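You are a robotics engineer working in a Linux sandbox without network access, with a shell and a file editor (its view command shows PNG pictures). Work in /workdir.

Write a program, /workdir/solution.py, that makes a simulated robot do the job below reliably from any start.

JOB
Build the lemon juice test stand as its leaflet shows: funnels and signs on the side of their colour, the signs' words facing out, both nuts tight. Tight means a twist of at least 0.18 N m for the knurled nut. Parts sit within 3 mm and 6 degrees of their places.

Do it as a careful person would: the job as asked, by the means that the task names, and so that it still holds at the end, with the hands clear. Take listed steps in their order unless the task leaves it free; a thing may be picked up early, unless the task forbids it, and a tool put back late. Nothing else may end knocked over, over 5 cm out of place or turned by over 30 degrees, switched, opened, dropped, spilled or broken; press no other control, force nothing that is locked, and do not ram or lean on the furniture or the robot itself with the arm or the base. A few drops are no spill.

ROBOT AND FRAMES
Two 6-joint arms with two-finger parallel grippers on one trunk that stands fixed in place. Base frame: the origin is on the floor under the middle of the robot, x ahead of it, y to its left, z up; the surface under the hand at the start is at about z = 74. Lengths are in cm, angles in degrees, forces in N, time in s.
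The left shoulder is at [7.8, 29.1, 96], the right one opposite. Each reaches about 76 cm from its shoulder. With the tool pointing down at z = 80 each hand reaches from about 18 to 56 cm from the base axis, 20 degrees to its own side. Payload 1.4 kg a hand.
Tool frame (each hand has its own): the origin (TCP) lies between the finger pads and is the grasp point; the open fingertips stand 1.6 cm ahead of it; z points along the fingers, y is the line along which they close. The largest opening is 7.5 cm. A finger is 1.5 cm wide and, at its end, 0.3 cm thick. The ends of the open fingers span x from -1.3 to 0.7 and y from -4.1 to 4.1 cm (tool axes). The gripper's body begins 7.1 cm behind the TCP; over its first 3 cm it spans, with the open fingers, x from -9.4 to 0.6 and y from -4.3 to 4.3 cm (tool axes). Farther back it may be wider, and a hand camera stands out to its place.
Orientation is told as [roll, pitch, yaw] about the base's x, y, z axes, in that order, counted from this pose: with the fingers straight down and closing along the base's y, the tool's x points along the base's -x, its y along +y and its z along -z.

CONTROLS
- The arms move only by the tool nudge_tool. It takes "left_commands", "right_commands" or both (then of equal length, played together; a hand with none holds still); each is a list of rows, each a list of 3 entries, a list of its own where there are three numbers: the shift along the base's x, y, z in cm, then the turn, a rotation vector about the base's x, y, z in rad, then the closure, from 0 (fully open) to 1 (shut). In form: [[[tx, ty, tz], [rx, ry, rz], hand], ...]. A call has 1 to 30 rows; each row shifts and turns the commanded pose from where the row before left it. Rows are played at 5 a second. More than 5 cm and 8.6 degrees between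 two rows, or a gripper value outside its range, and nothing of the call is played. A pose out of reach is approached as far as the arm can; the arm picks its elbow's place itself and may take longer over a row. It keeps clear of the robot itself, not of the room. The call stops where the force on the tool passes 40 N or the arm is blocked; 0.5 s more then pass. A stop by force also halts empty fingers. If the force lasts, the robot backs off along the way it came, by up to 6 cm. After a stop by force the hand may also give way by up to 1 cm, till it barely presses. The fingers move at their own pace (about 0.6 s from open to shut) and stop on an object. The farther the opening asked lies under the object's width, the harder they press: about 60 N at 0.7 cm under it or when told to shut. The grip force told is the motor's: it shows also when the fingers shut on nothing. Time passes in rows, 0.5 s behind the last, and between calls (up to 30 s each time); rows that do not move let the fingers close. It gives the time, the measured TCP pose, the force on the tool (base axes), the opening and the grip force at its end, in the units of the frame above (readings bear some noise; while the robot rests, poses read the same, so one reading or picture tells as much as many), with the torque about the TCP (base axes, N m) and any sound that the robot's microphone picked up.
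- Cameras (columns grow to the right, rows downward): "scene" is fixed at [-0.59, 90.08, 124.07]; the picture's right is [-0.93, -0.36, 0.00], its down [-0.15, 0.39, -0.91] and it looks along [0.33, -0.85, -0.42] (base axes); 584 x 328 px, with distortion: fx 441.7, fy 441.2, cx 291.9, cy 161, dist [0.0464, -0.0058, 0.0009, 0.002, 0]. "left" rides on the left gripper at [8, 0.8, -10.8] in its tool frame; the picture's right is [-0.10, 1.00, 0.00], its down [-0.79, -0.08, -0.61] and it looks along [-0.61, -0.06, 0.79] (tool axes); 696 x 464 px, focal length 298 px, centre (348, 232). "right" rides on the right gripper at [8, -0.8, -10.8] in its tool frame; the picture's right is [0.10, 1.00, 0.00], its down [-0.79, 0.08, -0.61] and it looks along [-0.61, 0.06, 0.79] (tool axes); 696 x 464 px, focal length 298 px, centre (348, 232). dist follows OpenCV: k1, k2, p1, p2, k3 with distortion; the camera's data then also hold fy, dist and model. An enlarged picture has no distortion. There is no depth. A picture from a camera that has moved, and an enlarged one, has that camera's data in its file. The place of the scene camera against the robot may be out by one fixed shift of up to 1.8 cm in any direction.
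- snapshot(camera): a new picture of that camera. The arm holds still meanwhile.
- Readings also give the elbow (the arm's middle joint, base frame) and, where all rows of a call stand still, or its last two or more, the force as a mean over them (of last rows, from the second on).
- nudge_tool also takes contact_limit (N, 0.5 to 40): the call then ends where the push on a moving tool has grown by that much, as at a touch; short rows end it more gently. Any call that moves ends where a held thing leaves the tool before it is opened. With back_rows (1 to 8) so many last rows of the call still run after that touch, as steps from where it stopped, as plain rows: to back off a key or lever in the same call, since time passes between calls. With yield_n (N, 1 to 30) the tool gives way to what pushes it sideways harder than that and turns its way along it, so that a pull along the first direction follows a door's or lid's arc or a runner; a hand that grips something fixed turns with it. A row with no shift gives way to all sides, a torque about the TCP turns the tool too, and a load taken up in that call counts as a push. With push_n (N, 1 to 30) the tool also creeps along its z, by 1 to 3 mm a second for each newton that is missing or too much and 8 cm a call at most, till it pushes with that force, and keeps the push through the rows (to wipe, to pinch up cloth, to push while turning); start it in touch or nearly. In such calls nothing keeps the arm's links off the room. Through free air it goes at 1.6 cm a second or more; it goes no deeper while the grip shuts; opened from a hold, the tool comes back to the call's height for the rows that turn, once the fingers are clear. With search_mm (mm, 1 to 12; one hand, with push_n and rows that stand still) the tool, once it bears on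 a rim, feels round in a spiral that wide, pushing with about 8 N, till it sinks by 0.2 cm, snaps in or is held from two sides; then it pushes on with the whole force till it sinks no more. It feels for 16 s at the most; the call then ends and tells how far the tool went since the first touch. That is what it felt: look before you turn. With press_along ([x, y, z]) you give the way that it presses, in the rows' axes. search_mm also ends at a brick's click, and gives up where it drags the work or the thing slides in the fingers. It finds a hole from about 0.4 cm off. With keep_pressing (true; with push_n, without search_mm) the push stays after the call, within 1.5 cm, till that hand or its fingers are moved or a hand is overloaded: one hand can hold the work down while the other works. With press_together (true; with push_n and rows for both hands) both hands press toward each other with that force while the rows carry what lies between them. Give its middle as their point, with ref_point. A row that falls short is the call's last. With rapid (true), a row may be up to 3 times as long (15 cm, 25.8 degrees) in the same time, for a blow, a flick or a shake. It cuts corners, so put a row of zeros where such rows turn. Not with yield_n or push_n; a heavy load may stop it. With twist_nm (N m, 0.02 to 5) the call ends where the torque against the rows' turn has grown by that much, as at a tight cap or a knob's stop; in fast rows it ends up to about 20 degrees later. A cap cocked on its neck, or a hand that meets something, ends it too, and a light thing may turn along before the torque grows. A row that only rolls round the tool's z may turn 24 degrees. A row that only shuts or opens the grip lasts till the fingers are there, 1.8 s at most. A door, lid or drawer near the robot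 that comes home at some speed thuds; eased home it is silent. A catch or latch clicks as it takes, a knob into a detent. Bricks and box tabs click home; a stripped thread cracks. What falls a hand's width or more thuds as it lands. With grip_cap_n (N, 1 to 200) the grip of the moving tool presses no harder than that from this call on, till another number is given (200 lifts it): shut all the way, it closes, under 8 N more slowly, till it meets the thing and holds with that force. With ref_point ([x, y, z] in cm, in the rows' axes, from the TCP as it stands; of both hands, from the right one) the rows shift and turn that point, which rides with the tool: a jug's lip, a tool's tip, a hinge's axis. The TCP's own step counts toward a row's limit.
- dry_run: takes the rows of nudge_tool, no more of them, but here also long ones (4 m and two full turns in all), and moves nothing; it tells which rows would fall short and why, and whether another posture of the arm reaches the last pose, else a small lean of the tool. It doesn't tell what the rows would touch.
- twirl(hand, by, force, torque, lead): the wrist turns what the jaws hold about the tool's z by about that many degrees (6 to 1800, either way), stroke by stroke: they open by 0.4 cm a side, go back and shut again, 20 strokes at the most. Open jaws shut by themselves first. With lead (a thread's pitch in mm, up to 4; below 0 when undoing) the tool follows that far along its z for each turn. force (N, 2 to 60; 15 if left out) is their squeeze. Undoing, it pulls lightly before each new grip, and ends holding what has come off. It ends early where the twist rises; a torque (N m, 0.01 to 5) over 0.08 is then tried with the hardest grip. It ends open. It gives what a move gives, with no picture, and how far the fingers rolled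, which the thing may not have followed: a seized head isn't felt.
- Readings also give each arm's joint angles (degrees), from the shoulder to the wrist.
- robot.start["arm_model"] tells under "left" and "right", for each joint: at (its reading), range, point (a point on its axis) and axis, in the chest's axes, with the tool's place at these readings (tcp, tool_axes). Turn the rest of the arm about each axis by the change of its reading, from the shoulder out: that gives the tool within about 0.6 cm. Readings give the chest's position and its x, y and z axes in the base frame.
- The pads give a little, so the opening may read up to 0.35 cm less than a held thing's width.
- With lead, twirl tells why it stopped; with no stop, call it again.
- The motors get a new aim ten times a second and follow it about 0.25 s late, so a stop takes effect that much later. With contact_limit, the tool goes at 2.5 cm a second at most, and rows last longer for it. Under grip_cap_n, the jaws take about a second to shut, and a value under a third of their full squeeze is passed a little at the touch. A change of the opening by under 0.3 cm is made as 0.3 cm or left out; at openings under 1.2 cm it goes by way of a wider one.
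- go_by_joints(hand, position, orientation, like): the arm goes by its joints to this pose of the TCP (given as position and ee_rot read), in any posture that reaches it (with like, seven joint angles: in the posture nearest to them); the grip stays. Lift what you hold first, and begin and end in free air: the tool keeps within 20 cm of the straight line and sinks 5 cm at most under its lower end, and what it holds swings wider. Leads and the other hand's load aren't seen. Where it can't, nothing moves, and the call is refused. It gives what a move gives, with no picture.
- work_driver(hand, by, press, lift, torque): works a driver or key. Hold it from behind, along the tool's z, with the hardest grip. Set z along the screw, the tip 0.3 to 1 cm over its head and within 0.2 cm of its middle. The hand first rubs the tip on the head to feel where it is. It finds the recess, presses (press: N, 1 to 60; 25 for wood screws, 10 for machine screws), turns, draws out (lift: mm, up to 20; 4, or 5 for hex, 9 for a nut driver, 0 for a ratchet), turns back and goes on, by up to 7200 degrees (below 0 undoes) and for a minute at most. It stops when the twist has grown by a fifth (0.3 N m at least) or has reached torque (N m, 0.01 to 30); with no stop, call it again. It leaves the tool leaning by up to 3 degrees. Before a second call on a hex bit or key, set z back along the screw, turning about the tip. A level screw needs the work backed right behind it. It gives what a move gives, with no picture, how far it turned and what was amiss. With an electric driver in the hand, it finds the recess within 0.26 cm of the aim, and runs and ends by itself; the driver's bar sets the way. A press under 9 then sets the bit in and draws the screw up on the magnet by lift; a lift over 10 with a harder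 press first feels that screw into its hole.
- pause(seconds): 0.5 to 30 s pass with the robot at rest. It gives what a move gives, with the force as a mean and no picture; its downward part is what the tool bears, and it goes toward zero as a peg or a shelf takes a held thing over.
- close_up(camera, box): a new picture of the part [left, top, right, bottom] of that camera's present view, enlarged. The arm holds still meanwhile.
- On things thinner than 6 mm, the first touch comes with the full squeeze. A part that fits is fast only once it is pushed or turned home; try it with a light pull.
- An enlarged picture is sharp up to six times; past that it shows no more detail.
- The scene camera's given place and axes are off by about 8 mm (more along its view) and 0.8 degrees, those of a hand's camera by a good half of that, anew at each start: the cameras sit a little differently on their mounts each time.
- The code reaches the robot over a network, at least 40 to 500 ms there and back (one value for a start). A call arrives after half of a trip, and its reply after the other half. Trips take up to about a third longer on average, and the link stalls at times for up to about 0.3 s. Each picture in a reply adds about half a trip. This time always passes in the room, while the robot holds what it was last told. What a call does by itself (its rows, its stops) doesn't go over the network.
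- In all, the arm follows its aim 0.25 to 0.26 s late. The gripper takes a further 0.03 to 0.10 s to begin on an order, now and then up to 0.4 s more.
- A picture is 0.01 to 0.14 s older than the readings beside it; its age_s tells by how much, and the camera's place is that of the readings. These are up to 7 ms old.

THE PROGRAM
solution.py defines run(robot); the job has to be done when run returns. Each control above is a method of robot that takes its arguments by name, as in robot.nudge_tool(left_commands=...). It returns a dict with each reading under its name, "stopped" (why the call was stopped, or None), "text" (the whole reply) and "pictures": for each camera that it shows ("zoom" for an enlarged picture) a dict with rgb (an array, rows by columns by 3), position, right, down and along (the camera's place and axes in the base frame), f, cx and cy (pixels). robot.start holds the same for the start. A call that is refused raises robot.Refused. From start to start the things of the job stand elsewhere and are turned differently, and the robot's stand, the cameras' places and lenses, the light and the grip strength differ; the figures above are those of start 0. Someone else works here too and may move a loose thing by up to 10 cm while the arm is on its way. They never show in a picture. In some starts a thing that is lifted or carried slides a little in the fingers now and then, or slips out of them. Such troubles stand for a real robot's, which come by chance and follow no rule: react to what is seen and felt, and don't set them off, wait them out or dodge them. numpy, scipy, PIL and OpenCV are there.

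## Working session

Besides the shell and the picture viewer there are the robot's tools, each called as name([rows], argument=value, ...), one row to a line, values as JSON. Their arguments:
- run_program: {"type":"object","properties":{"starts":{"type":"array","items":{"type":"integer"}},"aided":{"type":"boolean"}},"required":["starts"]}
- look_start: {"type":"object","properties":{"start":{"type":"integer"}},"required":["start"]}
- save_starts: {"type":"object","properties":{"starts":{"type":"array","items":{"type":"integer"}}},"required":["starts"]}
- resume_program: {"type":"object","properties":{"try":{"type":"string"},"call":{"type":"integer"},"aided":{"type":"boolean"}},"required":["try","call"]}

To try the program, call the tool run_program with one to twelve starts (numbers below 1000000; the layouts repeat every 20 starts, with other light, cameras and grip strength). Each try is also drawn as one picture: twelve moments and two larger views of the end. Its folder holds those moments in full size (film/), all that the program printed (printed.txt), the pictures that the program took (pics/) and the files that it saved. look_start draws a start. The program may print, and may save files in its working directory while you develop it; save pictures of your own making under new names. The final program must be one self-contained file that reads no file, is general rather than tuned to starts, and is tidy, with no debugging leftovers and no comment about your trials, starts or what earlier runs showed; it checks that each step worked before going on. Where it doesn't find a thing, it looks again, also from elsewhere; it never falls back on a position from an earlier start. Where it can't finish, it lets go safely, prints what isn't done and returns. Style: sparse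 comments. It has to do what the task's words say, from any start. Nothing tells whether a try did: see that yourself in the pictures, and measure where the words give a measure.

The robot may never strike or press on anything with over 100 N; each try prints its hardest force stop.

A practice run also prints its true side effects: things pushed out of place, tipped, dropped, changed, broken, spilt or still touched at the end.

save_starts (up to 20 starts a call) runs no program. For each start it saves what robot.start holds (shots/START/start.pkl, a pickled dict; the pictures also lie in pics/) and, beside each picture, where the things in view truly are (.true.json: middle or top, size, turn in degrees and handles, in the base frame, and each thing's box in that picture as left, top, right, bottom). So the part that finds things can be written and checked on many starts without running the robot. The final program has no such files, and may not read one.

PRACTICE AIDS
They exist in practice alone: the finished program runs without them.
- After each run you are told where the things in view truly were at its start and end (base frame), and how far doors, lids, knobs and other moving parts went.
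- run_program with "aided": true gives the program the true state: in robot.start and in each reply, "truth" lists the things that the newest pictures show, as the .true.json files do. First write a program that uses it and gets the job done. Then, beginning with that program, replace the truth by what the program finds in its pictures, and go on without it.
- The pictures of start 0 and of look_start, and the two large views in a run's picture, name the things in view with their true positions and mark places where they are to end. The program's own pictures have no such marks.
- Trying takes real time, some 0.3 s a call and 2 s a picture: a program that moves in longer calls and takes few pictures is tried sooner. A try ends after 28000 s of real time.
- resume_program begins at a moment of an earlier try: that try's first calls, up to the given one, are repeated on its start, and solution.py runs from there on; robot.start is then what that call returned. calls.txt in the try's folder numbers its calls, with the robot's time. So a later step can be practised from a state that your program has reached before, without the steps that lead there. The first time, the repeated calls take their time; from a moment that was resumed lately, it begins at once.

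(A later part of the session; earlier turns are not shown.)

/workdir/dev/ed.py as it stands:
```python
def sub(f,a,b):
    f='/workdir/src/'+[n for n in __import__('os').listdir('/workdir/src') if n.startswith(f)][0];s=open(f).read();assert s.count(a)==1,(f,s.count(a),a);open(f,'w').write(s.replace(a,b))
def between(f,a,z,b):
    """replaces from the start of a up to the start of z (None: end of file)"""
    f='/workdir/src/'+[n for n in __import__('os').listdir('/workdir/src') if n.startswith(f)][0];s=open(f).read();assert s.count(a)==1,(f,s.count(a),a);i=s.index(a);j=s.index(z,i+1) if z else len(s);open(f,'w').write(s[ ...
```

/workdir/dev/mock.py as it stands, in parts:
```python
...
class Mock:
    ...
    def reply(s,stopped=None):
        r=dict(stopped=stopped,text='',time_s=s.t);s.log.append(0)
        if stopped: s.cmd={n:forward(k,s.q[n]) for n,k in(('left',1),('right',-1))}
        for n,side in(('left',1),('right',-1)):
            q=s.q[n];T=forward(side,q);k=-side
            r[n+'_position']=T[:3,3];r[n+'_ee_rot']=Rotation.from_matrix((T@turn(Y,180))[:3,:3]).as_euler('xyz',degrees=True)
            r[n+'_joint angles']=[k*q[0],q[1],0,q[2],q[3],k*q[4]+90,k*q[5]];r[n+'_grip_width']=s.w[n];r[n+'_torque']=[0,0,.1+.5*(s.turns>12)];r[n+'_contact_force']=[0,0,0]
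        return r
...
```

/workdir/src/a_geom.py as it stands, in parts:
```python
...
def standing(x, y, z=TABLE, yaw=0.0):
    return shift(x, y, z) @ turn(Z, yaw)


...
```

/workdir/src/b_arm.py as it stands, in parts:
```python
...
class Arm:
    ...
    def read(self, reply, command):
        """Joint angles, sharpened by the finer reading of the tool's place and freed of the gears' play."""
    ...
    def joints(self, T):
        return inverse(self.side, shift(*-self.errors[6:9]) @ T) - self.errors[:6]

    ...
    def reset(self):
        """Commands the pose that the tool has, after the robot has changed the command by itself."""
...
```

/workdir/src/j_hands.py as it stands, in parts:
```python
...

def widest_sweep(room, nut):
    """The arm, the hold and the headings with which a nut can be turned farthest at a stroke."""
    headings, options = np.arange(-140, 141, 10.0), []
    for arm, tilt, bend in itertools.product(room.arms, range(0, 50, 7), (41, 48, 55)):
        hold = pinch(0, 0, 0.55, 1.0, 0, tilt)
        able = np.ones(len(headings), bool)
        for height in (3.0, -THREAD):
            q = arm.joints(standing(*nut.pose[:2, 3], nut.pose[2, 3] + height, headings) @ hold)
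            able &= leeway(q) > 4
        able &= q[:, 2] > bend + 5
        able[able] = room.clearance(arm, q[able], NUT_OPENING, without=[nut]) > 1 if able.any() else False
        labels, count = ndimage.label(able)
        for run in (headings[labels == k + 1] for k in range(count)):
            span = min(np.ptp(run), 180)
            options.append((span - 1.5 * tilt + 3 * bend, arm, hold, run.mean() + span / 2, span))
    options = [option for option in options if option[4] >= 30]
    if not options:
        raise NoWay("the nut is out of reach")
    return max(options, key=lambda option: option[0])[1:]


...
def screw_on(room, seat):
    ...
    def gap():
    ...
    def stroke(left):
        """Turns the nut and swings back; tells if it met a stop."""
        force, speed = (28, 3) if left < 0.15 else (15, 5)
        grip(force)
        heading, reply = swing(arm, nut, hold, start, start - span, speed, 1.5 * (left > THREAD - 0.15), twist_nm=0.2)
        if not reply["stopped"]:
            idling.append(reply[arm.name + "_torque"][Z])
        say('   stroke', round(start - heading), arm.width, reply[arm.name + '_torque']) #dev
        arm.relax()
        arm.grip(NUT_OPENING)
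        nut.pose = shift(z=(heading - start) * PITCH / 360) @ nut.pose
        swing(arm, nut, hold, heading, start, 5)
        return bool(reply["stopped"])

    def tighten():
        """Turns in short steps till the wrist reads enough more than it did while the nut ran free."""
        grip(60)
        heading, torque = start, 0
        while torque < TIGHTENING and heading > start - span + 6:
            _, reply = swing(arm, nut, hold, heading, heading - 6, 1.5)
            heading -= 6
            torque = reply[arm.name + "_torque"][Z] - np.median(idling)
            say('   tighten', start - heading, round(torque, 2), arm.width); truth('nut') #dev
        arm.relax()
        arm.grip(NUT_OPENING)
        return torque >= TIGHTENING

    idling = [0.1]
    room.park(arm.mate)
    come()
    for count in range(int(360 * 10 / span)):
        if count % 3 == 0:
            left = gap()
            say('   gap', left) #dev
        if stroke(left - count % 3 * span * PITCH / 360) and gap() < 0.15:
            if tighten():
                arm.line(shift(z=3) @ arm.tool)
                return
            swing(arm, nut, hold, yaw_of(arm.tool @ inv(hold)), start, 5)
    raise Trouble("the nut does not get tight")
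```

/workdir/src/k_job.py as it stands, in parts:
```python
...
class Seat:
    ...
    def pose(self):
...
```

```bash
cd /workdir && cat src/b_arm.py src/k_job.py
```

```text
# ---------------------------------------------------------------- the arms

JOINT_LOW = np.array([-140, -85, 5, -87, -87, -117.0])
JOINT_HIGH = np.array([140, 115, 172, 87, 87, 117.0])
UPPER_ARM, FOREARM, FOREARM_BEND = 26.4, np.hypot(6, 24.5), np.degrees(np.arctan2(6, 24.5))
# With the elbow straighter than this, the joints' friction reads as a large force.
STRETCHED = 33
WRIST_TO_TCP = shift(4.4, 0, 16.63)
FULL_OPENING = 7.5
FRICTION = np.array([0.65, 0.5, 1.06, 1.15, 1.25, 1.0])
SWING_PLAY, GEAR_GIVE = 0.18, 0.06
STIFFNESS = np.array([80, 80, 80, 10, 10, 10.0])
PULSE_START, PULSE_SLOPE = 1.35, 1.8


def chain(side, q):
    """Frames of the elbow, the pitch joint, the wrist and the tool."""
    q = np.moveaxis(np.asarray(q, float), -1, 0)
    elbow = shift(6, 30 * side, 96) @ turn(Z, q[0]) @ shift(2) @ turn(Y, q[1]) @ shift(z=UPPER_ARM)
    pitch = elbow @ turn(Y, q[2]) @ shift(-6, 0, 24.5)
    wrist = pitch @ turn(Y, q[3]) @ shift(z=7.4) @ turn(X, q[4])
    return elbow, pitch, wrist, wrist @ turn(Z, q[5]) @ WRIST_TO_TCP


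def forward(side, q):
    return chain(side, q)[-1]


def inverse(side, T):
    """Joint angles for a tool pose; NaN where it is out of reach."""
    w = (T @ inv(WRIST_TO_TCP))[..., :3, 3] - [6, 30 * side, 96]
    swing = np.degrees(np.arctan2(w[..., 1], w[..., 0]))
    M = turn(Z, -swing) @ T
    pitch = np.degrees(np.arctan2(M[..., 0, 2], M[..., 2, 2])) % 360
    lean = np.degrees(np.arcsin(np.clip(-M[..., 1, 2], -1, 1)))
    roll = yaw_of(turn(X, -lean) @ turn(Y, -pitch) @ M)
    x = np.hypot(w[..., 0], w[..., 1]) - 2 - 7.4 * np.sin(np.radians(pitch))
    z = w[..., 2] - 7.4 * np.cos(np.radians(pitch))
    c = (x * x + z * z - UPPER_ARM ** 2 - FOREARM ** 2) / (2 * UPPER_ARM * FOREARM)
    e = np.arccos(np.where(np.abs(c) <= 1, c, np.nan))
    shoulder = np.degrees(np.arctan2(x, z) - np.arctan2(FOREARM * np.sin(e), UPPER_ARM + FOREARM * np.cos(e)))
    elbow = np.degrees(e) + FOREARM_BEND
    return np.stack([swing, shoulder, elbow, pitch - shoulder - elbow, lean, roll], -1)


def jacobian(side, q, point=np.eye(4)):
    return step_to(forward(side, q) @ point, forward(side, q + 0.01 * np.eye(6)) @ point).T / 0.01


def leeway(q):
    """Degrees left to the nearest joint limit, or to the stretched elbow."""
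    room = np.minimum(q - JOINT_LOW, JOINT_HIGH - q).min(-1)
    return np.nan_to_num(np.minimum(room, (q[..., 2] - STRETCHED) / 2), nan=-99.0)


def loading(q):
    """Friction and sag of each joint as angles; both grow with the weight that it bears."""
    a = np.radians(np.cumsum(q[1:4]))
    wrist = (0.089 + 0.067 * np.cos(np.radians(q[4]))) * np.sin(a[2])
    elbow = wrist + 0.55 * np.sin(a[1] - 0.24)
    shoulder = elbow + 0.9 * np.sin(a[0])
    return FRICTION + [0, 1.25 * abs(shoulder), 0, 4 * abs(wrist), 0, 0], np.array([0, -0.35 * shoulder, -0.3 * elbow, 0, 0, 0])


def nominal_mount(side):
    """The hand camera's pose in its tool frame."""
    T = shift(8.0, 0.77 * side, -10.77)
    axes = [[-0.0972 * side, 0.9953, -0.001], [-0.7866, -0.077 * side, -0.6126], [-0.6098, -0.0596 * side, 0.7903]]
    T[:3, :3] = Rotation.from_matrix(np.transpose(axes)).as_matrix()
    return T


def paces(count, ramp=5):
    """Steps, as shares of the top speed, that ease in and out."""
    k = np.arange(count) + 0.5
    return np.minimum(1, np.minimum(k, count - k) / ramp)


class Arm:
    """One arm: its readings, its calibration and moves that allow for the joints' friction."""

    def __init__(self, robot, name):
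        self.robot, self.name = robot, name
        self.side = 1 if name == "left" else -1
        self.mount = nominal_mount(self.side)
        self.errors = np.zeros(15)
        self.gain, self.bias = np.ones(6), np.zeros(6)
        self.threshold = np.full((2, 6), PULSE_START)
        self.load = self.grasp = self.mate = None
        self.read(robot.start, None)
        self.opening = FULL_OPENING

    def pose_read(self):
        T = shift(*self.reading[0])
        T[:3, :3] = Rotation.from_euler("xyz", self.reading[1], degrees=True).as_matrix()
        return T @ turn(Y, 180)

    def read(self, reply, command):
        """Joint angles, sharpened by the finer reading of the tool's place and freed of the gears' play."""
        j, s = reply[self.name + "_joint angles"], -self.side
        q = np.array([s * j[0], j[1], j[3], j[4], s * (j[5] - 90), s * j[6]])
        self.reading = reply[self.name + "_position"], reply[self.name + "_ee_rot"]
        weight = 1 / np.array([0.012] * 3 + [0.04] * 3)
        A = np.vstack([jacobian(self.side, q) * weight[:, None], np.eye(6) / 0.035])
        b = np.r_[step_to(forward(self.side, q), self.pose_read()) * weight, np.zeros(6)]
        q = q + np.linalg.lstsq(A, b, rcond=None)[0]
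        self.command = q if command is None else command
        strain = self.command - q - loading(q)[1]
        self.q = q - np.r_[np.clip(2 * strain[0], -SWING_PLAY, SWING_PLAY), GEAR_GIVE * strain[1:]]
        self.width = reply[self.name + "_grip_width"]

    def tool_at(self, q, errors=None):
        """errors: six joint offsets, the shift of the arm's foot, six for the camera's mount."""
        errors = self.errors if errors is None else errors
        return shift(*errors[6:9]) @ forward(self.side, q + errors[:6])

    def camera_mount(self, errors=None):
        return moved(self.mount, (self.errors if errors is None else errors)[9:])

    def joints(self, T):
        return inverse(self.side, shift(*-self.errors[6:9]) @ T) - self.errors[:6]

    @property
    def friction(self):
        return self.gain * loading(self.q)[0]

    @property
    def sag(self):
        return self.bias + loading(self.q)[1]

    @property
    def rest(self):
        """A command that strains nothing but keeps the swing joint's play taken up."""
        return self.q + self.sag + np.eye(6)[0] * np.copysign(0.65 * self.friction[0], self.command[0] - self.q[0])

    @property
    def tool(self):
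        return self.tool_at(self.q)

    def rows(self, commands):
        commands = np.vstack([self.command, commands])
        commands[1:] = np.clip(commands[1:], JOINT_LOW, JOINT_HIGH)
        commands[1:, 2] = np.maximum(commands[1:, 2], FOREARM_BEND + 2)
        T = forward(self.side, commands)
        self.command = commands[-1]
        closure = float(np.clip(1 - self.opening / FULL_OPENING, 0, 1))
        return [[d[:3].tolist(), np.radians(d[3:]).tolist(), closure] for d in step_to(T[:-1], T[1:])]

    def send(self, commands, **options):
        return send({self: commands}, **options)

    def with_lead(self, path):
        """Commands that run ahead of each joint by as much as its friction holds it back."""
        commands, last, way = [], self.q.copy(), np.zeros(6)
        lead = self.command - self.q
        way[0] = np.copysign(0.65, lead[0])
        for q in path:
            going = np.abs(q - last) > 0.12
            way = np.where(going, np.sign(q - last), way)
            last = np.where(going, q, last)
            friction, sag = loading(q)
            lead = lead + np.clip(self.bias + sag + way * self.gain * friction - lead, -1.6, 1.6)
            commands.append(q + lead)
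        self.way = way
        return np.array(commands)

    def learn(self, travelled):
        clear = np.abs(travelled) > 0.6
        miss = np.clip(self.command - self.q - self.way * self.friction - self.sag, -0.4, 0.4) * clear
        self.bias[1:] = np.clip(self.bias + 0.15 * miss, -0.4, 0.4)[1:]
        self.gain = np.clip(self.gain + 0.15 * miss * self.way, 0.6, 1.5)

    def timed(self, corners, speed):
        """Rows along a joint path, easing in and out; speed is the top step in cm a row."""
        corners = np.vstack([self.q, corners])
        fine = np.concatenate([np.linspace(a, b, 6)[1:] for a, b in zip(corners[:-1], corners[1:])])
        fine = np.vstack([self.q, fine])
        T = forward(self.side, fine)
        d = step_to(T[:-1], T[1:])
        length = np.maximum.reduce([norm(d[:, :3]), 0.65 * norm(d[:, 3:]), 0.5 * np.abs(np.diff(fine, axis=0)).max(1)])
        s = np.r_[0, np.cumsum(length + 1e-6)]
        calls = int(s[-1] / (25 * speed)) + 1
        count = next(n for n in range(4, 31) if paces(n).sum() * speed * calls >= s[-1])
        t = np.cumsum(np.tile(paces(count), calls))
        t *= s[-1] / t[-1]
        return np.stack([np.interp(t, s, fine[:, j]) for j in range(6)], 1)

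    def follow(self, corners, speed=3.2, free=True, **options):
        start = self.q
        for _ in range(2):
            path = self.timed(corners, speed)
            before = path[max(0, len(path) - 5)] if len(path) > 5 else self.q.copy()
            reply = self.send(self.with_lead(path), **options)
            # Taking up the joints' friction at the start can pass for a blocked arm.
            if "blocked" not in (reply["stopped"] or "") or np.abs(self.q - start).max() > 3:
                break
        if free and not reply["stopped"]:
            self.learn(path[-1] - before)
        return reply

    def straight(self, A, B):
        d = step_to(A, B)
        n = int(max(norm(d[:3]), 0.3 * norm(d[3:])) / 1.0) + 1
        return self.joints(moved(A, np.linspace(0, 1, n + 1)[1:, None] * d))

    def line(self, T, speed=1.2, **options):
        path = self.straight(self.tool, T)
        if not np.isfinite(path).all() or leeway(path[-1]) < -5:
            raise NoWay("a pose is out of reach")
        return self.follow(path, speed, **options)

    def pulse(self, step):
        """Jerks each joint of the wrist just hard enough to slip by its small step."""
        way, before = np.sign(step), self.q.copy()
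        rest = np.where(way, self.rest + step / 2, self.command)
        which = (way > 0).astype(int), np.arange(6)
        self.send([rest, rest + way * self.threshold[which] * self.friction + PULSE_SLOPE * step, rest])
        made = way * (self.q - before)
        short = np.clip(PULSE_SLOPE * (np.abs(step) - made), -0.5, 0.5) + 0.1 * (made < 0.02)
        self.threshold[which] = np.clip(self.threshold[which] + 0.45 * short * np.abs(way), 0.6, 2.4)

    def steps_to(self, goal, point, tolerance, radius):
        """Steps of the shoulder and the wrist that bring a point riding with the tool to the goal."""
        weight = 1 / np.array([tolerance, tolerance, 0.01, 2.0, 2.0, min(3.0, np.degrees(tolerance / radius))])
        J = jacobian(self.side, self.q, point) * weight[:, None]
        miss = step_to(self.tool @ point, goal) * weight
        options = []
        for wrist in itertools.product((0, 1), repeat=3):
            A = J * (0, 1, 0, *wrist)
            step = np.linalg.solve(A.T @ A + 0.01 * np.eye(6), A.T @ miss)
            options.append((norm(miss - A @ step) ** 2 + 1.0 * sum(wrist), step))
        return min(options, key=lambda option: option[0])[1]

    def trim(self, goal, point, tolerance=0.035, tries=7, radius=3.0):
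        """Sets the wrist so that the shoulder alone would bring the point to the goal."""
        self.relax()
        self.threshold += 0.2 * (PULSE_START - self.threshold)
        for _ in range(tries):
            step = self.steps_to(goal, point, tolerance, radius) * [0, 0, 0, 1, 1, 1]
            if not step.any():
                break
            self.pulse(np.clip(step, -0.9, 0.9))
        say('     trim', _, step_to(self.tool @ point, goal)) #dev

    def sink(self, depth, point):
        """Lowers by the shoulder alone; with the other joints at rest, friction can't bend the path."""
        angle = -depth / jacobian(self.side, self.q, point)[2, 1]
        lead = self.q[1] + self.sag[1] + np.sign(angle) * self.friction[1]
        commands = np.tile(self.command, (5, 1))
        commands[:, 1] = lead + angle * np.linspace(0, 1, 5)
        return self.send(commands)

    def settle(self, tool):
        """Takes up what friction has left of the way to a pose."""
        self.trim(tool, np.eye(4), 0.08, 4)
        for _ in range(2):
            if not -0.25 < self.tool[2, 3] - tool[2, 3] < 0.15:
                self.sink(self.tool[2, 3] - tool[2, 3], np.eye(4))
                say('    sank', step_to(self.tool, tool)) #dev

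    def bracing(self, force, point, q=None):
        """How far the joints must be commanded past their place for a point of the tool to exert a force."""
        J = jacobian(self.side, self.q if q is None else q, point)
        return np.degrees(np.degrees(J[:3]).T @ force / 100 / STIFFNESS)

    def wiggle(self, force, point, rows=8, strength=1.3):
        """Presses down while the wrist shakes off its friction."""
        push = self.bracing(np.array([0, 0, -force]), point)
        push[1:3] += np.sign(push[1:3]) * self.friction[1:3]
        k = np.arange(rows)[:, None]
        shake = np.hstack([np.zeros((rows, 3)), np.cos(k * np.pi / 2 + np.array([0, 1, 0.5]) * np.pi / 2)])
        fade = np.minimum(1, (rows - 1 - k) / 2)
        return self.send(self.rest + push * np.minimum(1, (k + 1) / 3) + strength * fade * shake * self.friction)

    def relax(self):
        return self.send([self.rest])

    def reset(self):
        """Commands the pose that the tool has, after the robot has changed the command by itself."""
        place, turned_to = self.reading
        command = inverse(self.side, self.pose_read())
        command = command if np.isfinite(command).all() else self.q
        try:
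            self.read(self.robot.go_by_joints(hand=self.name, position=place, orientation=turned_to), command)
        except self.robot.Refused:
            self.command = command

    def grip(self, opening, force=None):
        self.opening = opening
        return self.send([self.command], **({} if force is None else {"grip_cap_n": force}))


def send(commands, **options):
    """Plays joint commands on one arm or both; a stop leaves each arm commanded where it stands."""
    arms, count = list(commands), max(len(c) for c in commands.values())
    paths = np.array([np.vstack([arm.command, c, np.tile(c[-1], (count - len(c), 1))]) for arm, c in commands.items()])
    tools = forward(1, paths)
    steps = step_to(tools[:, :-1], tools[:, 1:])
    pieces = np.maximum(norm(steps[..., :3]) / 4.7, norm(steps[..., 3:]) / 8.2).max(0).astype(int) + 1
    paths = np.concatenate([np.linspace(paths[:, i], paths[:, i + 1], n + 1, axis=1)[:, 1:] for i, n in enumerate(pieces)], 1)
    for start in range(0, paths.shape[1], 30):
        rows = {arm.name + "_commands": arm.rows(path[start:start + 30]) for arm, path in zip(arms, paths)}
        reply = arms[0].robot.nudge_tool(**rows, **options)
        for arm in (arms[0], arms[0].mate):
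            arm.read(reply, None if reply["stopped"] else arm.command)
        short = "out of reach" in reply["text"]
        if short or reply["stopped"]:
            say('   RESET', [t for t in reply['text'].split('\n') if 'out of reach' in t]) #dev
            for arm in (arms[0], arms[0].mate) if reply["stopped"] else arms:
                arm.reset()
        for arm in (arms[0], arms[0].mate):
            if arm.load and ("left the tool" in (reply["stopped"] or "") or arm.width < 0.3 * arm.grasp.width):
                part, held = arm.load
                part.pose, arm.load = arm.tool @ held, None
                say('    DROP', part.name, part.pose[:3, 3]); truth(part.kind) #dev
                raise Astray(f"the {part.name} has slipped out")
        if short or reply["stopped"]:
            break
    return reply

# ---------------------------------------------------------------- the job

class Seat:
    """A place in the stand: on top of its supports, at an offset in the first one's frame."""

    def __init__(self, room, kind, side):
        self.room, self.kind, self.side = room, kind, side
        self.colour = ("red" if side > 0 else "blue") if kind in ("sign", "funnel") else kind
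        self.name = kind + {1: " on the red side", 0: "", -1: " on the blue side"}[side]
        self.part, self.done = None, False

    def below(self, kind, side=None):
        return next(s.part for s in self.room.seats if s.kind == kind and side in (None, s.side))

    def above(self):
        """The filled seat that is stacked on this one."""
        kind = dict(funnel="sieve", sieve="cone").get(self.kind)
        return next((s for s in self.room.seats if (s.kind, s.side) == (kind, self.side) and s.part), None)

    @property
    def support(self):
        if self.kind in ("nut", "funnel"):
            return self.below("bridge")
        if self.kind in ("sieve", "cone"):
            return self.below("funnel" if self.kind == "sieve" else "sieve", self.side)
        return self.room.parts[0]

    def pose(self):
        slab, T, s = self.room.parts[0].pose, self.support.pose, self.side
        if self.kind in ("nut", "funnel"):
            T = T @ turn(Z, 180 * (abs(yaw_of(inv(slab) @ T)) > 90))
        x, y, rim = dict(
            sign=(SLOT_X, SLOT_Y, SLAB_TOP), glass=(RING_X, ROW_Y, SLAB_TOP), post=(SOCKET_X, ROW_Y, SLAB_TOP),
            bridge=(0, ROW_Y, SLAB_TOP - DEPTH["post"] + POST_TOP), nut=(SOCKET_X, 0, POST_TOP - POST_WOOD),
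            funnel=(RING_X, 0, BRIDGE_TOP), sieve=(0, 0, FUNNEL_TOP), cone=(0, 0, 3.2))[self.kind]
        T = T @ shift(s * x, y, rim - DEPTH[self.kind])
        return standing(*T[:3, 3], yaw_of(slab)) if self.kind == "sieve" else T

    def askew(self, part):
        return abs(wrap(yaw_of(inv(self.pose()) @ part.pose), part.shape.period)) if part.shape.period else 0

    def takes(self, part):
        miss, low = inv(self.pose()) @ part.pose, -0.45 - THREAD * (self.kind == "nut")
        return part.keyed and norm(miss[:2, 3]) < 0.7 and low < miss[2, 3] < 0.45 and self.askew(part) < 4.5 and lean_of(miss) < 6


def make_seats(room):
    return [Seat(room, kind, side) for kind in ("sign", "glass", "post", "bridge", "nut", "funnel", "sieve", "cone")
            for side in ((0,) if kind == "bridge" else (1, -1))]


def next_seat(room):
    return next((seat for seat in room.seats if not seat.done), None)


def see_turn(room, seat, views):
    """Notes how far a funnel, a sieve or a cone has turned in its seat, if the views agree; a cone takes its sieve along."""
    part = seat.part
    fits = [fit_resting(room, part, [view], 0.3, DOUBT.get(part.kind, 8), vertical=0.25) for view in views]
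    turns = [wrap(yaw_of(inv(part.pose) @ fit.pose), 30 if part.kind == "cone" else part.shape.period) for fit in fits if fit.good]
    say('    TURN', part.name, np.array(turns), round(seat.askew(part), 1)) #dev
    if len(turns) > 1 and np.ptp(turns) < 4:
        for turning in (part, seat.support) if part.kind == "cone" else (part,):
            turning.pose = turning.pose @ turn(Z, np.median(turns))


def check_stand(room, views):
    """Follows the slab if it has moved, seeks each part that the views should show but don't, and reopens spoilt seats."""
    slab, strays = room.parts[0], []
    sightings = [fit.pose for fit in map(slab_in, views) if fit]
    if sightings and all(norm(step_to(slab.pose, T) * [1, 1, 0, 0, 0, 0.25]) > 1 for T in sightings):
        move = standing(*sightings[0][:2, 3], slab.pose[2, 3], yaw_of(sightings[0])) @ inv(slab.pose)
        for part in [p for p in room.parts if p.done or p is slab]:
            part.pose = move @ part.pose
    stacked = [seat for seat in room.seats if seat.part and seat.kind in ("funnel", "sieve", "cone")]
    for seat in stacked:
        if seat.kind != "sieve" or not seat.above():
            see_turn(room, seat, views)
    for part in [p for p in room.parts[1:] if views and p.kind != "rack" and not room.holder(p)]:
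        others = in_the_way(room, part)
        view, = best_views(views, part.shape, part.pose, others, 1)
        if share_seen(view, part.shape, part.pose, others) > 0.6 and norm(part.pose[:3, 3] - view.eye) < 55:
            fit = fit_resting(room, part, [view], 0.4, DOUBT.get(part.kind, 2), vertical=0.25)
            say('    CHECK', part.name, part.done, round(fit.match, 2), round(fit.weakest, 2), fit.count, round(norm(part.pose[:3, 3] - view.eye))) #dev
            if fit.match < 0.2:
                with contextlib.suppress(Lost):
                    find_again(room, part)
                    strays.append(part)
    for seat in room.seats[::-1]:
        if seat.part and (not seat.takes(seat.part) if seat.part in strays else seat in stacked and seat.askew(seat.part) > 5):
            reopen(room, seat)


def reopen(room, seat):
    """Gives up a seat, after taking off what is stacked on its part."""
    say('    REOPEN', seat.name, step_to(seat.pose(), seat.part.pose)) #dev
    above = seat.above()
    if above:
        rider = above.part
        reopen(room, above)
        rider.keyed = rider.kind != "cone"
        put_aside(room, rider)
    if seat.part:
        seat.part.done, seat.part, seat.done = False, None, False


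def recover(room, arm, part, guesses):
    """Draws the hand back from where a part has gone astray, and finds it and all that it has moved."""
    with contextlib.suppress(Trouble):
        arm.line(arm.tool @ shift(z=-BACK_OFF))
    check_stand(room, find_again(room, part, *guesses))


def step_on(room, part, goals, seat=None):
    """Takes the next step toward one of the goals, in a seat or on the table; tells if the part is there."""
    empty_hands(room, part)
    steps = Planner(room, part, goals).steps()
    (how, arm, grasp, pose), origin = steps[0], part.pose
    say(room.robot.t, len(room.robot.log), part.name, [(h, a.name, round(180 - lean_of(g.pose)), T[:2, 3]) for h, a, g, T in steps]) #dev
    try:
        if how == "pick":
            pick(room, arm, part, grasp)
        elif seat and not part.keyed:
            show_to_mate(room, room.holder(part))
            return False
        elif how == "air":
            hand_over(room, part, arm, grasp, pose)
        elif how == "table" or not seat:
            set_down(room, arm, pose)
        else:
            insert(room, arm, seat, pose)
            let_go(room, arm, pose)
            say('    result', step_to(seat.pose(), part.pose), seat.takes(part)); truth(part.kind) #dev
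            return seat.takes(part)
        return how == "seat"
    except Trouble as trouble:
        say('    TROUBLE', trouble) #dev
        part.setbacks.append((arm, pose @ grasp.pose))
        with contextlib.suppress(Trouble):
            if isinstance(trouble, Astray):
                recover(room, arm, part, [origin, pose])
                return bool(seat) and seat.takes(part)
            if isinstance(trouble, Amiss):
                part.keyed = part.keyed and part.kind != "cone"
                check_stand(room, look_round(room, seat.support, seat.pose()[:3, 3], closely=seat.kind in ("sieve", "cone")))
        return False


def put_aside(room, part, places=None):
    places = free_poses(room, part) if places is None else places
    if not (places and any(step_on(room, part, places) for _ in range(10))):
        raise NoWay(f"there is no place for the {part.name}")


def empty_hands(room, but=None):
    for arm in room.arms:
        if arm.load and arm.load[0] is not but and not room.holder(but):
            put_aside(room, arm.load[0])


def make_way(room, part, goals):
    """Moves aside the nearest loose part that keeps the hands from this one; tells if there was one."""
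    parts = room.parts
    loose = [p for p in parts if p is not part and not p.done and p.kind not in ("slab", "rack", "sign")]
    loose.sort(key=lambda p: norm(p.pose[:2, 3] - part.pose[:2, 3]))
    for count, other in enumerate(loose[:4]):
        with contextlib.suppress(NoWay):
            try:
                room.parts = [p for p in parts if p not in loose[:count + 1]]
                Planner(room, part, goals).steps()
            finally:
                room.parts = parts
            put_aside(room, other, free_poses(room, other, keep_out=[(drum((20, 0), (20, 9)), upright(part.pose))]))
            return True
    return False


def look_ahead(room):
    """Moves aside, while there is room for it, each part that the growing stand would keep the hands from."""
    future = copy.copy(room)
    future.parts, future.seats = [p for p in room.parts if p.kind in ("slab", "rack")], make_seats(future)
    for seat in future.seats:
        for part in room.parts:
            if part.kind == seat.kind not in ("sign", "post") and seat.side < 1 and not within_grasp(future, part, [part.pose]):
                say('AHEAD', part.name, part.pose[:2, 3]) #dev
                with contextlib.suppress(NoWay):
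                    put_aside(room, part, within_grasp(future, part, free_poses(room, part)[::1 if part.kind == "bridge" else 5]))
        seat.part = Part(seat.kind, seat.pose())
        future.parts.append(seat.part)


def find_missing(room):
    listed = collections.Counter((part.kind, part.colour) for part in room.parts)
    for kind, colour in (collections.Counter((seat.kind, seat.colour) for seat in room.seats) - listed).elements():
        part = Part(kind, standing(45, 0), None if colour == kind else colour)
        find_again(room, part)
        room.parts.append(part)


def fill(room, seat):
    """Puts a part in the seat, unless an earlier seat turns out to be empty."""
    free = [p for p in room.parts if (p.kind, p.colour) == (seat.kind, seat.colour) and not p.done]
    part = min(free, key=lambda p: (not room.holder(p), norm(p.pose[:2, 3] - seat.pose()[:2, 3])))
    for _ in range(24):
        goals = turned(seat.pose(), 30 if part.kind == "cone" and not part.keyed else part.shape.period)
        try:
            if step_on(room, part, goals, seat):
                part.done, seat.part = True, part
        except NoWay:
            if not make_way(room, part, goals):
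                if part.margin < 0.5:
                    raise
                part.margin = 0.4
        if seat.part or seat is not next_seat(room):
            return
    raise Trouble(f"the {part.name} could not be put in its place")


def fasten(room, seat):
    empty_hands(room)
    try:
        screw_on(room, seat)
        seat.done = True
    except Trouble as trouble:
        say('    TROUBLE', trouble) #dev
        for arm in room.arms:
            arm.grip(NUT_OPENING)
        with contextlib.suppress(Trouble):
            find_again(room, seat.part)
        if not seat.takes(seat.part):
            reopen(room, seat)


def build(room):
    """Fills the seats in their order and looks the stand over, till nothing is left to do."""
    for _ in range(len(room.seats) + 14):
        seat = next_seat(room)
        if not seat:
            bridge = room.seats[0].below("bridge")
            with contextlib.suppress(Trouble):
                check_stand(room, look_round(room, bridge, bridge.pose[:3, 3]))
            if not next_seat(room):
                return
            continue
        if not seat.part:
            fill(room, seat)
        if seat.part and seat.kind == "nut":
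            fasten(room, seat)
        else:
            seat.done = bool(seat.part)
        checkpoint(room, f'{seat.kind}{seat.side}') #dev


def withdraw(room):
    """Sets down whatever is still held and draws both hands back."""
        empty_hands(room)
    for arm in room.arms + room.arms[:1]:
            room.park(arm)


def run(robot):
    room = Room(robot)
    room.seats = make_seats(room)
    try:
        survey(room)
        find_missing(room)
        checkpoint(room, 'survey') #dev
        look_ahead(room)
        build(room)
    except Exception as trouble:
        say(traceback.format_exc()) #dev
        print(f"Stopped: {trouble}.")
    withdraw(room)
    left = [seat.name for seat in room.seats if not seat.done]
    print("Not done: " + ", ".join(left) if left else "The stand is built.")
```

```bash
cd /workdir && cat src/e_room.py && grep -n "" runs/048_start103/say.txt | sed -n '/nut/,$p' | head -5; grep -n "stroke\|gap\|off\|MISSED\|tighten\|TROUBLE" runs/048_start103/say.txt | grep -v offered | head -150
```

```text
# ---------------------------------------------------------------- keeping clear of things

BODY = [(block((-30, 16.6), (-42, 42), (60, 88)), np.eye(4)), (drum((4, 60), (4, 140)), np.eye(4))]
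BODY += [(drum((6.5, 60), (6.5, 100)), shift(6, y)) for y in (-30, 30)]
LINK_SIZES = [5.5, 4.4, 4.0, 4.0, 4.0, 4.0, 4.2, 4.6, 4.5]
TIP_ALLOWANCE = 0.8
TRAVEL_GAP = 2.5


def walls(right, left):
    return [(block((-40, 130), ys, (60, 170)), np.eye(4)) for ys in ((right - 30, right), (left, left + 30))]


class Room:
    """What is known to stand where, and ways for an arm through it."""

    def __init__(self, robot):
        self.robot = robot
        self.arms = left, right = [Arm(robot, "left"), Arm(robot, "right")]
        left.mate, right.mate = right, left
        self.parts = []
        self.walls = walls(-43, 43)
        self.fixtures = [(block((18, 100), (-70, 70), (60, 89)), np.eye(4))]

    def holder(self, part):
        return next((arm for arm in self.arms if arm.load and arm.load[0] is part), None)

    def solids(self, without=()):
        return [s for p in self.parts if p not in without and not self.holder(p) for s in p.solids()]

    @staticmethod
    def balls(arm, q, opening, load=None):
        elbow, pitch, wrist, tool = (shift(*arm.errors[6:9]) @ T for T in chain(arm.side, q + arm.errors[:6]))
        hand = hand_balls(arm.side, opening)
        centres = [elbow[:, None, :3, 3], apply(pitch, grid([0], [0], np.linspace(0, -23, 5))),
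                   apply(wrist, [[0, 0, 0], [-7.2, 0, 0]]), apply(elbow, [[0, 0, -8]]), apply(tool, hand[:, :3])]
        radii = [LINK_SIZES, hand[:, 3] - TIP_ALLOWANCE * hand[:, 4]]
        if load:
            part, held = load
            centres.append(apply(tool @ held, part.shape.skin))
            radii.append(np.zeros(len(part.shape.skin)))
        return np.concatenate(centres, 1), np.concatenate(radii)

    def gaps(self, arm, q, opening, load=None, without=(), partner=False):
        """For each posture the gap to each thing, counted up to 4 cm."""
        centres, radii = self.balls(arm, np.atleast_2d(q), opening, load)
        found = [(centres[..., 2] - TABLE - radii).min(1)]
        for solid, T in self.solids(without) + self.fixtures + self.walls + BODY:
            found.append((solid.gap(T, centres, radii + 4) - radii).min(1))
        if partner:
            mate = arm.mate
            there, sizes = self.balls(mate, mate.q[None], mate.opening, mate.load)
            mine, theirs = (np.flatnonzero((r > 1.6) | (np.arange(len(r)) % 3 == 0)) for r in (radii, sizes))
            found.append((norm(centres[:, mine, None] - there[0, theirs]) - radii[mine, None] - sizes[theirs]).min((1, 2)) - 2)
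        return np.minimum(np.stack(found, 1), 4)

    def clearance(self, *posture, **options):
        return self.gaps(*posture, **options).min(1)

    @staticmethod
    def waypoints(arm, ends):
        """Postures to go by: above the ends, drawn back as far as reach demands; high over the table; round the ends."""
        above, rng = [], np.random.default_rng(1)
        for q, height in itertools.product(ends, (3, 6, 10, 15, 21)):
            ways = arm.joints(standing(0, 0, height, q[0]) @ shift(-np.arange(0, 20, 2)) @ turn(Z, -q[0]) @ arm.tool_at(q))
            above += list(ways[leeway(ways) > 1][:1])
        places = shift(*rng.uniform([24, -10, 94], [46, 42, 112], (200, 3)).T * [[1], [arm.side], [1]])
        high = arm.joints(places @ pointing(rng.uniform(-60, 60, 200), rng.uniform(0, 45, 200)))
        steps = rng.normal(size=(80, 6)) * [4, 4, 4, 8, 8, 12] + [0, 0, 5, 0, 0, 0]
        round_ends = [np.vstack([moved(T, steps), T @ shift(z=-np.arange(2, 14, 3))]) for T in arm.tool_at(ends)]
        return np.reshape(above, (-1, 6)), high, arm.joints(np.vstack(round_ends))

    def route(self, arm, goal):
        """The shortest chain of joint moves that keeps clear; near its ends it may be as close to things as they are."""
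        ends = np.array([arm.q, goal])
        close = self.gaps(arm, ends, arm.opening, arm.load, partner=True)
        close = np.minimum(close, np.maximum(close.min(1, keepdims=True), 0.8))

        def free(q):
            away = norm(arm.tool_at(q)[:, None, :3, 3] - arm.tool_at(ends)[:, :3, 3])
            need = np.minimum((close + widening * away[..., None]).min(1), TRAVEL_GAP) - 0.3
            return (self.gaps(arm, q, arm.opening, arm.load, partner=True) > need).all(1)

        def blocked(a, b):
            q = np.linspace(nodes[a], nodes[b], int(np.abs(nodes[b] - nodes[a]).max() / 2) + 2)
            return not (free(q[::4]).all() and free(q).all())

        groups = self.waypoints(arm, ends)
        for count, widening in ((1, 0.2), (1, 0.08), (3, 0.08)):
            nodes = np.vstack(groups[:count])
            nodes = nodes[leeway(nodes) > 1]
            nodes = np.vstack([ends, nodes[free(nodes)] if len(nodes) else nodes])
            lengths, passed = np.abs(nodes[:, None] - nodes).max(-1) + 3, set()
            for _ in range(1500):
                following, path = dijkstra(lengths, indices=1, return_predecessors=True)[1], [0]
                while following[path[-1]] >= 0:
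                    path.append(following[path[-1]])
                if len(path) < 2:
                    break
                for a, b in set(zip(path, path[1:])) - passed:
                    if blocked(a, b):
                        lengths[a, b] = lengths[b, a] = np.inf
                        break
                    passed.add((a, b))
                else:
                    return nodes[path[1:]]
        raise NoWay("no free way for the arm")

    def travel(self, arm, goal):
        if not np.isfinite(goal).all():
            raise NoWay("a pose is out of reach")
        if np.abs(goal - arm.q).max() > 0.5:
            reply = arm.follow(self.route(arm, goal), 2.4 if arm.load else 3.0)
            if reply["stopped"] or norm(step_to(arm.tool, arm.tool_at(goal)) * [1, 1, 1, 0.3, 0.3, 0.3]) > 3:
                raise Trouble(reply["stopped"] or "the arm did not get there")

    def park(self, arm):
        postures = np.array([[swing * arm.side, -5, 92, 80, 0, swing * arm.side] for swing in (16, 8, 0)], float)
        goal = postures[np.argmax(self.clearance(arm, postures, arm.opening) > TRAVEL_GAP)]
        if np.abs(goal - arm.q).max() > 4:
            self.travel(arm, goal)

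    def look(self, arm, points=None):
        """A picture; with points, an enlarged one of the region they span."""
        hands = [s for a in self.arms for s in hand_solids(a.tool, a.width)]
        box = None
        if points is not None:
            seen = apply(inv(arm.tool @ arm.camera_mount()), points)
            uv = seen[:, :2] / np.maximum(seen[:, 2:], 1) * 298 + [348, 232]
            half = np.clip((np.ptp(uv, axis=0) / [1.5, 1]).max() / 2 + 12, 42, 232) * np.array([1.5, 1])
            middle = np.clip((uv.min(0) + uv.max(0)) / 2, half, [696, 464] - half)
            if half[1] < 200:
                box = [int(round(v)) for v in (*(middle - half), *(middle + half))]
        if box is None:
            return View(self.robot.snapshot(camera=arm.name)["pictures"][arm.name], arm, hands)
        return View(self.robot.close_up(camera=arm.name, box=box)["pictures"]["zoom"], arm, hands)

    def viewpoints(self, arm, point, distances, count=1500, tilts=(-8, 48), partner=False):
        """Free postures whose camera has the point in the clear upper part of its picture."""
        rng = np.random.default_rng(0)
        bearing = np.degrees(np.arctan2(point[1] - 30 * arm.side, point[0] - 6))
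        R = pointing(bearing + rng.uniform(-65, 65, count), rng.uniform(*tilts, count))
        R = R @ turn(X, rng.uniform(-15, 15, count))
        ray = turn(Y, rng.uniform(-14, 14, count)) @ turn(X, rng.uniform(17, 25, count))
        seen = (R @ arm.camera_mount() @ ray @ shift(z=rng.uniform(*distances, count)))[:, :3, 3]
        q = arm.joints(shift(*(point - seen).T) @ R)
        q = q[(leeway(q) > 3) & (np.abs(q[:, 0]) < 85) & (q[:, 1] > -40)]
        return q[self.clearance(arm, q, arm.opening, arm.load, partner=partner) > TRAVEL_GAP] if len(q) else q


17:      cand nut 0.69 0.66 0.63 256 [37.13 34.56]
18:      cand nut 0.62 0.49 0.4 282 [46.55 26.97]
19:      cand nut 0.17 0.66 0.62 256 [37.13 34.54]
20:      cand nut 0.1 0.5 0.4 282 [46.55 26.98]
21:      cand glass 0.92 0.46 0.41 458 [43.34 16.08]
323:   gap 0.65913545701857
324:   off [ 0.13 -0.17 -0.13  0.22  0.15  0.04] 61.0
325:   stroke 89 2.36 [0.04, -0.04, 0.14]
326:   off [-0.15 -0.18 -0.27  0.07  0.66 -0.01] 60.0
328:   stroke 89 2.36 [0.02, 0.01, 0.15]
329:   off [-0.13 -0.08 -0.13  0.04  0.7  -0.01] 61.0
330:   stroke 90 2.36 [0.03, -0.08, 0.11]
333:   gap 0.536042846757843
334:   off [-0.03 -0.16 -0.21  0.09  0.78  0.01] 60.0
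335:   stroke 90 2.38 [0.03, -0.07, 0.14]
336:   off [-0.16 -0.19 -0.06  0.23  0.5   0.13] 59.0
337:   stroke 90 2.36 [0.06, 0.0, 0.09]
338:   off [-0.08 -0.06 -0.04 -0.02  0.68  0.08] 60.0
339:   stroke 89 2.36 [0.0, -0.07, 0.11]
342:   gap 0.480468208493113
343:   off [-0.11 -0.11 -0.13 -0.01  0.69  0.19] 61.0
344:   stroke 90 2.36 [0.05, 0.01, 0.12]
345:   off [ 0.05 -0.11 -0.16  0.09  0.7  -0.16] 61.0
346:   stroke 89 2.36 [0.03, -0.04, 0.1]
347:   off [ 0.05 -0.11 -0.21  0.06  0.71 -0.08] 62.0
348:   stroke 89 2.36 [0.06, 0.0, 0.12]
351:   gap 0.41497596418796545
352:   off [ 0.06 -0.15 -0.16  0.05  0.69  0.16] 62.0
353:   stroke 89 2.36 [0.06, -0.09, 0.12]
354:   off [ 0.13 -0.14 -0.03  0.07  0.63  0.18] 63.0
355:   stroke 89 2.36 [0.05, -0.02, 0.15]
356:   off [ 0.18 -0.12 -0.12 -0.05  0.61  0.04] 63.0
357:   stroke 89 2.36 [0.07, 0.01, 0.12]
360:   gap 0.320402873585968
361:   off [ 0.18 -0.14 -0.17  0.12  0.76 -0.11] 62.0
362:   stroke 89 2.36 [0.08, -0.04, 0.13]
363:   off [ 0.15 -0.07 -0.18  0.18  0.69 -0.13] 62.0
364:   stroke 89 2.36 [0.09, 0.01, 0.11]
365:   off [ 0.2  -0.14 -0.18  0.24  0.46  0.03] 62.0
369:   stroke 90 2.36 [0.02, -0.02, 0.12]
372:   gap 0.25184751887025525
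373:   off [ 0.17 -0.13 -0.11  0.19  0.64  0.23] 63.0
374:   stroke 89 2.36 [0.05, 0.0, 0.15]
375:   off [ 0.27 -0.05 -0.15  0.26  0.58 -0.03] 63.0
379:   MISSED 0.0
382:   off [ 0.43 -0.12 -0.05  0.15  0.09 -0.2 ] 63.0
386:   stroke 90 2.36 [0.04, -0.03, 0.11]
387:   off [ 0.42 -0.3   0.12  0.19  0.22 -0.16] 63.0
391:   stroke 90 2.36 [0.06, -0.07, 0.12]
394:   gap 0.16121515450382728
395:   off [ 0.38 -0.28  0.09  0.19  0.41 -0.14] 63.0
399:   stroke 89 2.36 [-0.01, -0.05, 0.12]
400:   off [ 0.36 -0.25  0.09  0.12  0.23  0.05] 63.0
404:   stroke 89 2.35 [0.03, 0.08, 0.12]
405:   off [ 0.38 -0.24  0.06  0.08  0.43 -0.05] 63.0
409:   MISSED 0.71
412:   off [ 0.48 -0.21  0.3  -0.   -0.43 -0.28] 63.0
416:   stroke 90 2.33 [-0.02, 0.01, 0.12]
419:   gap 0.10237791651841233
420:   off [ 0.38 -0.35  0.34  0.12 -0.31 -0.25] 62.0
424:   stroke 89 2.33 [-0.07, -0.04, 0.17]
425:   off [ 0.38 -0.26  0.39  0.09 -0.13 -0.05] 63.0
429:   stroke 89 2.36 [0.16, -0.01, 0.13]
430:   off [ 0.49 -0.31  0.35  0.16 -0.4  -0.29] 63.0
434:   stroke 89 2.33 [-0.02, 0.01, 0.14]
437:   gap 0.01308864741193927
438:   off [ 0.34 -0.24  0.24  0.1  -0.07 -0.22] 62.0
442:   stroke 89 2.43 [0.13, -0.03, 0.43]
443:   off [ 0.43 -0.36  0.18  0.16 -0.43 -0.19] 62.0
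447:   stroke 89 2.4 [0.05, -0.09, 0.43]
448:   off [ 0.43 -0.36  0.21  0.22 -0.53  0.09] 62.0
452:   stroke 89 2.4 [0.13, -0.11, 0.47]
455:   gap 0.0007631190982436697
456:   off [ 0.26 -0.34  0.27  0.09 -0.37 -0.11] 62.0
462:   stroke 18 0.87 [-0.04, 0.02, 0.01]
465:    TROUBLE the nut is not on its stud
488:    TROUBLE the nut is out of reach
511:    TROUBLE the nut is out of reach
534:    TROUBLE the nut is out of reach
557:    TROUBLE the nut is out of reach
580:    TROUBLE the nut is out of reach
603:    TROUBLE the nut is out of reach
626:    TROUBLE the nut is out of reach
649:    TROUBLE the nut is out of reach
672:    TROUBLE the nut is out of reach
695:    TROUBLE the nut is out of reach
718:    TROUBLE the nut is out of reach
741:    TROUBLE the nut is out of reach
764:    TROUBLE the nut is out of reach
787:    TROUBLE the nut is out of reach
810:    TROUBLE the nut is out of reach
833:    TROUBLE the nut is out of reach
856:    TROUBLE the nut is out of reach
879:    TROUBLE the nut is out of reach
902:    TROUBLE the nut is out of reach
925:    TROUBLE the nut is out of reach
948:    TROUBLE the nut is out of reach
```

```bash
cd /workdir && python3 - <<'E'
exec(open('/workdir/dev/ed.py').read())
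sub('j_', '''def widest_sweep(room, nut):
    """The arm, the hold and the headings with which a nut can be turned farthest at a stroke."""
    headings, options = np.arange(-140, 141, 10.0), []
''', '''def widest_sweep(room, seat):
    """The arm, the hold and the headings with which a nut can be turned farthest at a stroke."""
    headings, place, options = np.arange(-140, 141, 10.0), seat.pose()[:3, 3], []
''')
sub('j_', "q = arm.joints(standing(*nut.pose[:2, 3], nut.pose[2, 3] + height, headings) @ hold)", "q = arm.joints(standing(*place + [0, 0, height], headings) @ hold)")
sub('j_', "NUT_OPENING, without=[nut]) > 1", "NUT_OPENING, without=[seat.part]) > 1")
sub('j_', "widest_sweep(room, nut)\n", "widest_sweep(room, seat)\n")
sub('j_', '''        if not reply["stopped"]:
            idling.append(reply[arm.name + "_torque"][Z])
''', '''        torque = reply[arm.name + "_torque"][Z]
        stopped = bool(reply["stopped"]) or torque > np.median(idling) + 0.2
        if not stopped:
            idling.append(torque)
''')
sub('j_', '''        return bool(reply["stopped"])

    def tighten''', '''        return stopped

    def tighten''')
sub('j_', '''        if count % 3 == 0:
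            left = gap()
''', '''        if count % 3 == 0:
            # Over many strokes the robot's command drifts from the one kept here.
            arm.reset()
            left = gap()
''')
E
for d in runs/048_start1*; do echo $d; grep -n "  off " $d/say.txt | awk 'NR%6==0' | cut -c1-70 | head -9; done | head -70
```

```text
runs/048_start100
398:   off [ 0.02  0.04  0.07  0.   -0.02  0.43] 77.0
417:   off [-0.16  0.12  0.01  0.11  0.02  0.52] 77.0
476:   off [ 0.2  -0.24 -0.23 -0.54  0.18  0.16] 75.0
502:   off [ 0.24 -0.21 -0.38 -0.67  0.45  0.18] 76.0
runs/048_start103
338:   off [-0.08 -0.06 -0.04 -0.02  0.68  0.08] 60.0
356:   off [ 0.18 -0.12 -0.12 -0.05  0.61  0.04] 63.0
382:   off [ 0.43 -0.12 -0.05  0.15  0.09 -0.2 ] 63.0
420:   off [ 0.38 -0.35  0.34  0.12 -0.31 -0.25] 62.0
456:   off [ 0.26 -0.34  0.27  0.09 -0.37 -0.11] 62.0
runs/048_start105
323:   off [-0.17 -0.06 -0.05  0.12 -0.15  0.23] 63.0
341:   off [-0.   -0.19 -0.09  0.1  -0.1   0.09] 63.0
359:   off [ 0.02 -0.24 -0.15 -0.01 -0.12  0.32] 64.0
377:   off [-0.11 -0.37 -0.09 -0.06 -0.2  -0.14] 63.0
443:   off [ 0.06 -0.03 -0.12  0.11  0.25  0.59] 62.0
461:   off [ 0.07 -0.02 -0.13  0.19  0.18  0.32] 63.0
479:   off [ 0.08  0.07 -0.27  0.1   0.28  0.29] 63.0
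506:   off [-0.02  0.06 -0.36 -0.19  0.45  0.19] 62.0
runs/048_start108
251:   off [ 0.1  -0.2  -0.19 -0.11  0.38  0.29] 72.0
282:   off [ 0.15 -0.21 -0.53 -0.21  0.53 -0.04] 73.0
340:   off [ 0.12  0.05 -0.2   0.14  0.06  0.12] 60.0
358:   off [-0.15 -0.04 -0.18  0.13  0.03  0.11] 59.0
388:   off [-0.16 -0.32 -0.26 -0.12 -0.2   0.13] 59.0
runs/048_start110
410:   off [ 0.06  0.14 -0.5  -0.14  0.3   0.3 ] 59.0
443:   off [ 0.04  0.27 -0.42 -0.18  0.16  0.27] 58.0
481:   off [ 0.17  0.4  -0.31 -0.37  0.03  0.33] 59.0
513:   off [ 0.03  0.21 -0.5  -0.29  0.16  0.31] 59.0
551:   off [ 0.14  0.21 -0.23  0.03  0.21  0.59] 61.0
603:   off [-0.18  0.12 -0.08  0.17  0.22  0.29] 60.0
621:   off [-0.32  0.05 -0.02  0.05  0.22  0.28] 61.0
646:   off [ 0.05  0.11 -0.12  0.08  0.22  0.41] 62.0
runs/048_start111
275:   off [-0.22  0.17 -0.2   0.46  0.5   0.36] 61.0
305:   off [-0.3   0.33 -0.31  0.69  0.56  0.29] 61.0
337:   off [-0.31  0.35 -0.29  0.99  0.5   0.3 ] 62.0
410:   off [ 0.01 -0.22 -0.34 -0.16  0.67 -0.09] 63.0
444:   off [ 0.02 -0.15 -0.23 -0.56  0.53 -0.06] 63.0
463:   off [ 0.11 -0.16 -0.14 -0.33  0.9  -0.16] 64.0
484:   off [ 0.22 -0.19 -0.02 -0.38  0.92 -0.18] 65.0
runs/048_start113
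runs/048_start115
316:   off [-0.05 -0.03  0.18 -0.05  0.11  0.4 ] 68.0
335:   off [-0.06  0.04  0.16  0.04  0.02 -0.  ] 68.0
363:   off [ 0.03  0.06  0.33  0.19 -0.09 -0.01] 69.0
394:   off [ 0.08  0.01  0.51  0.07 -0.28  0.34] 69.0
465:   off [-0.1   0.04 -0.09 -0.03  0.34  0.31] 66.0
485:   off [-0.23  0.31 -0.1   0.14  0.43  0.14] 65.0
505:   off [-0.08  0.26  0.01 -0.07  0.39  0.33] 66.0
529:   off [ 0.28  0.73 -0.03 -0.12  0.44  0.53] 67.0
563:   off [-0.04  0.28 -0.02  0.07  0.2   0.2 ] 66.0
runs/048_start116
268:   off [ 0.05 -0.04  0.01 -0.16  0.15  0.23] 70.0
286:   off [ 0.04 -0.08  0.06 -0.05  0.04  0.24] 70.0
304:   off [ 0.15 -0.08  0.07 -0.07 -0.09  0.47] 71.0
324:   off [ 0.09 -0.24  0.07 -0.33  0.16  0.26] 71.0
373:   off [ 0.06 -0.08 -0.   -0.12  0.38  0.05] 68.0
391:   off [ 0.2  -0.05  0.08 -0.26  0.1   0.21] 69.0
runs/048_start117
296:   off [-0.1  -0.22  0.19 -0.12 -0.18  0.31] 59.0
327:   off [-0.02 -0.23  0.2   0.03 -0.05  0.11] 60.0
393:   off [-0.18  0.02 -0.24  0.06  0.33  0.12] 60.0
413:   off [-0.18  0.11 -0.   -0.08  0.27  0.14] 60.0
434:   off [-0.14  0.24 -0.26 -0.04  0.32 -0.03] 59.0
463:   off [ 0.26  0.4  -0.07  0.11  0.28  0.19] 61.0
runs/048_start118
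301:   off [-0.14 -0.04 -0.27 -0.16  0.27  0.09] 59.0
```

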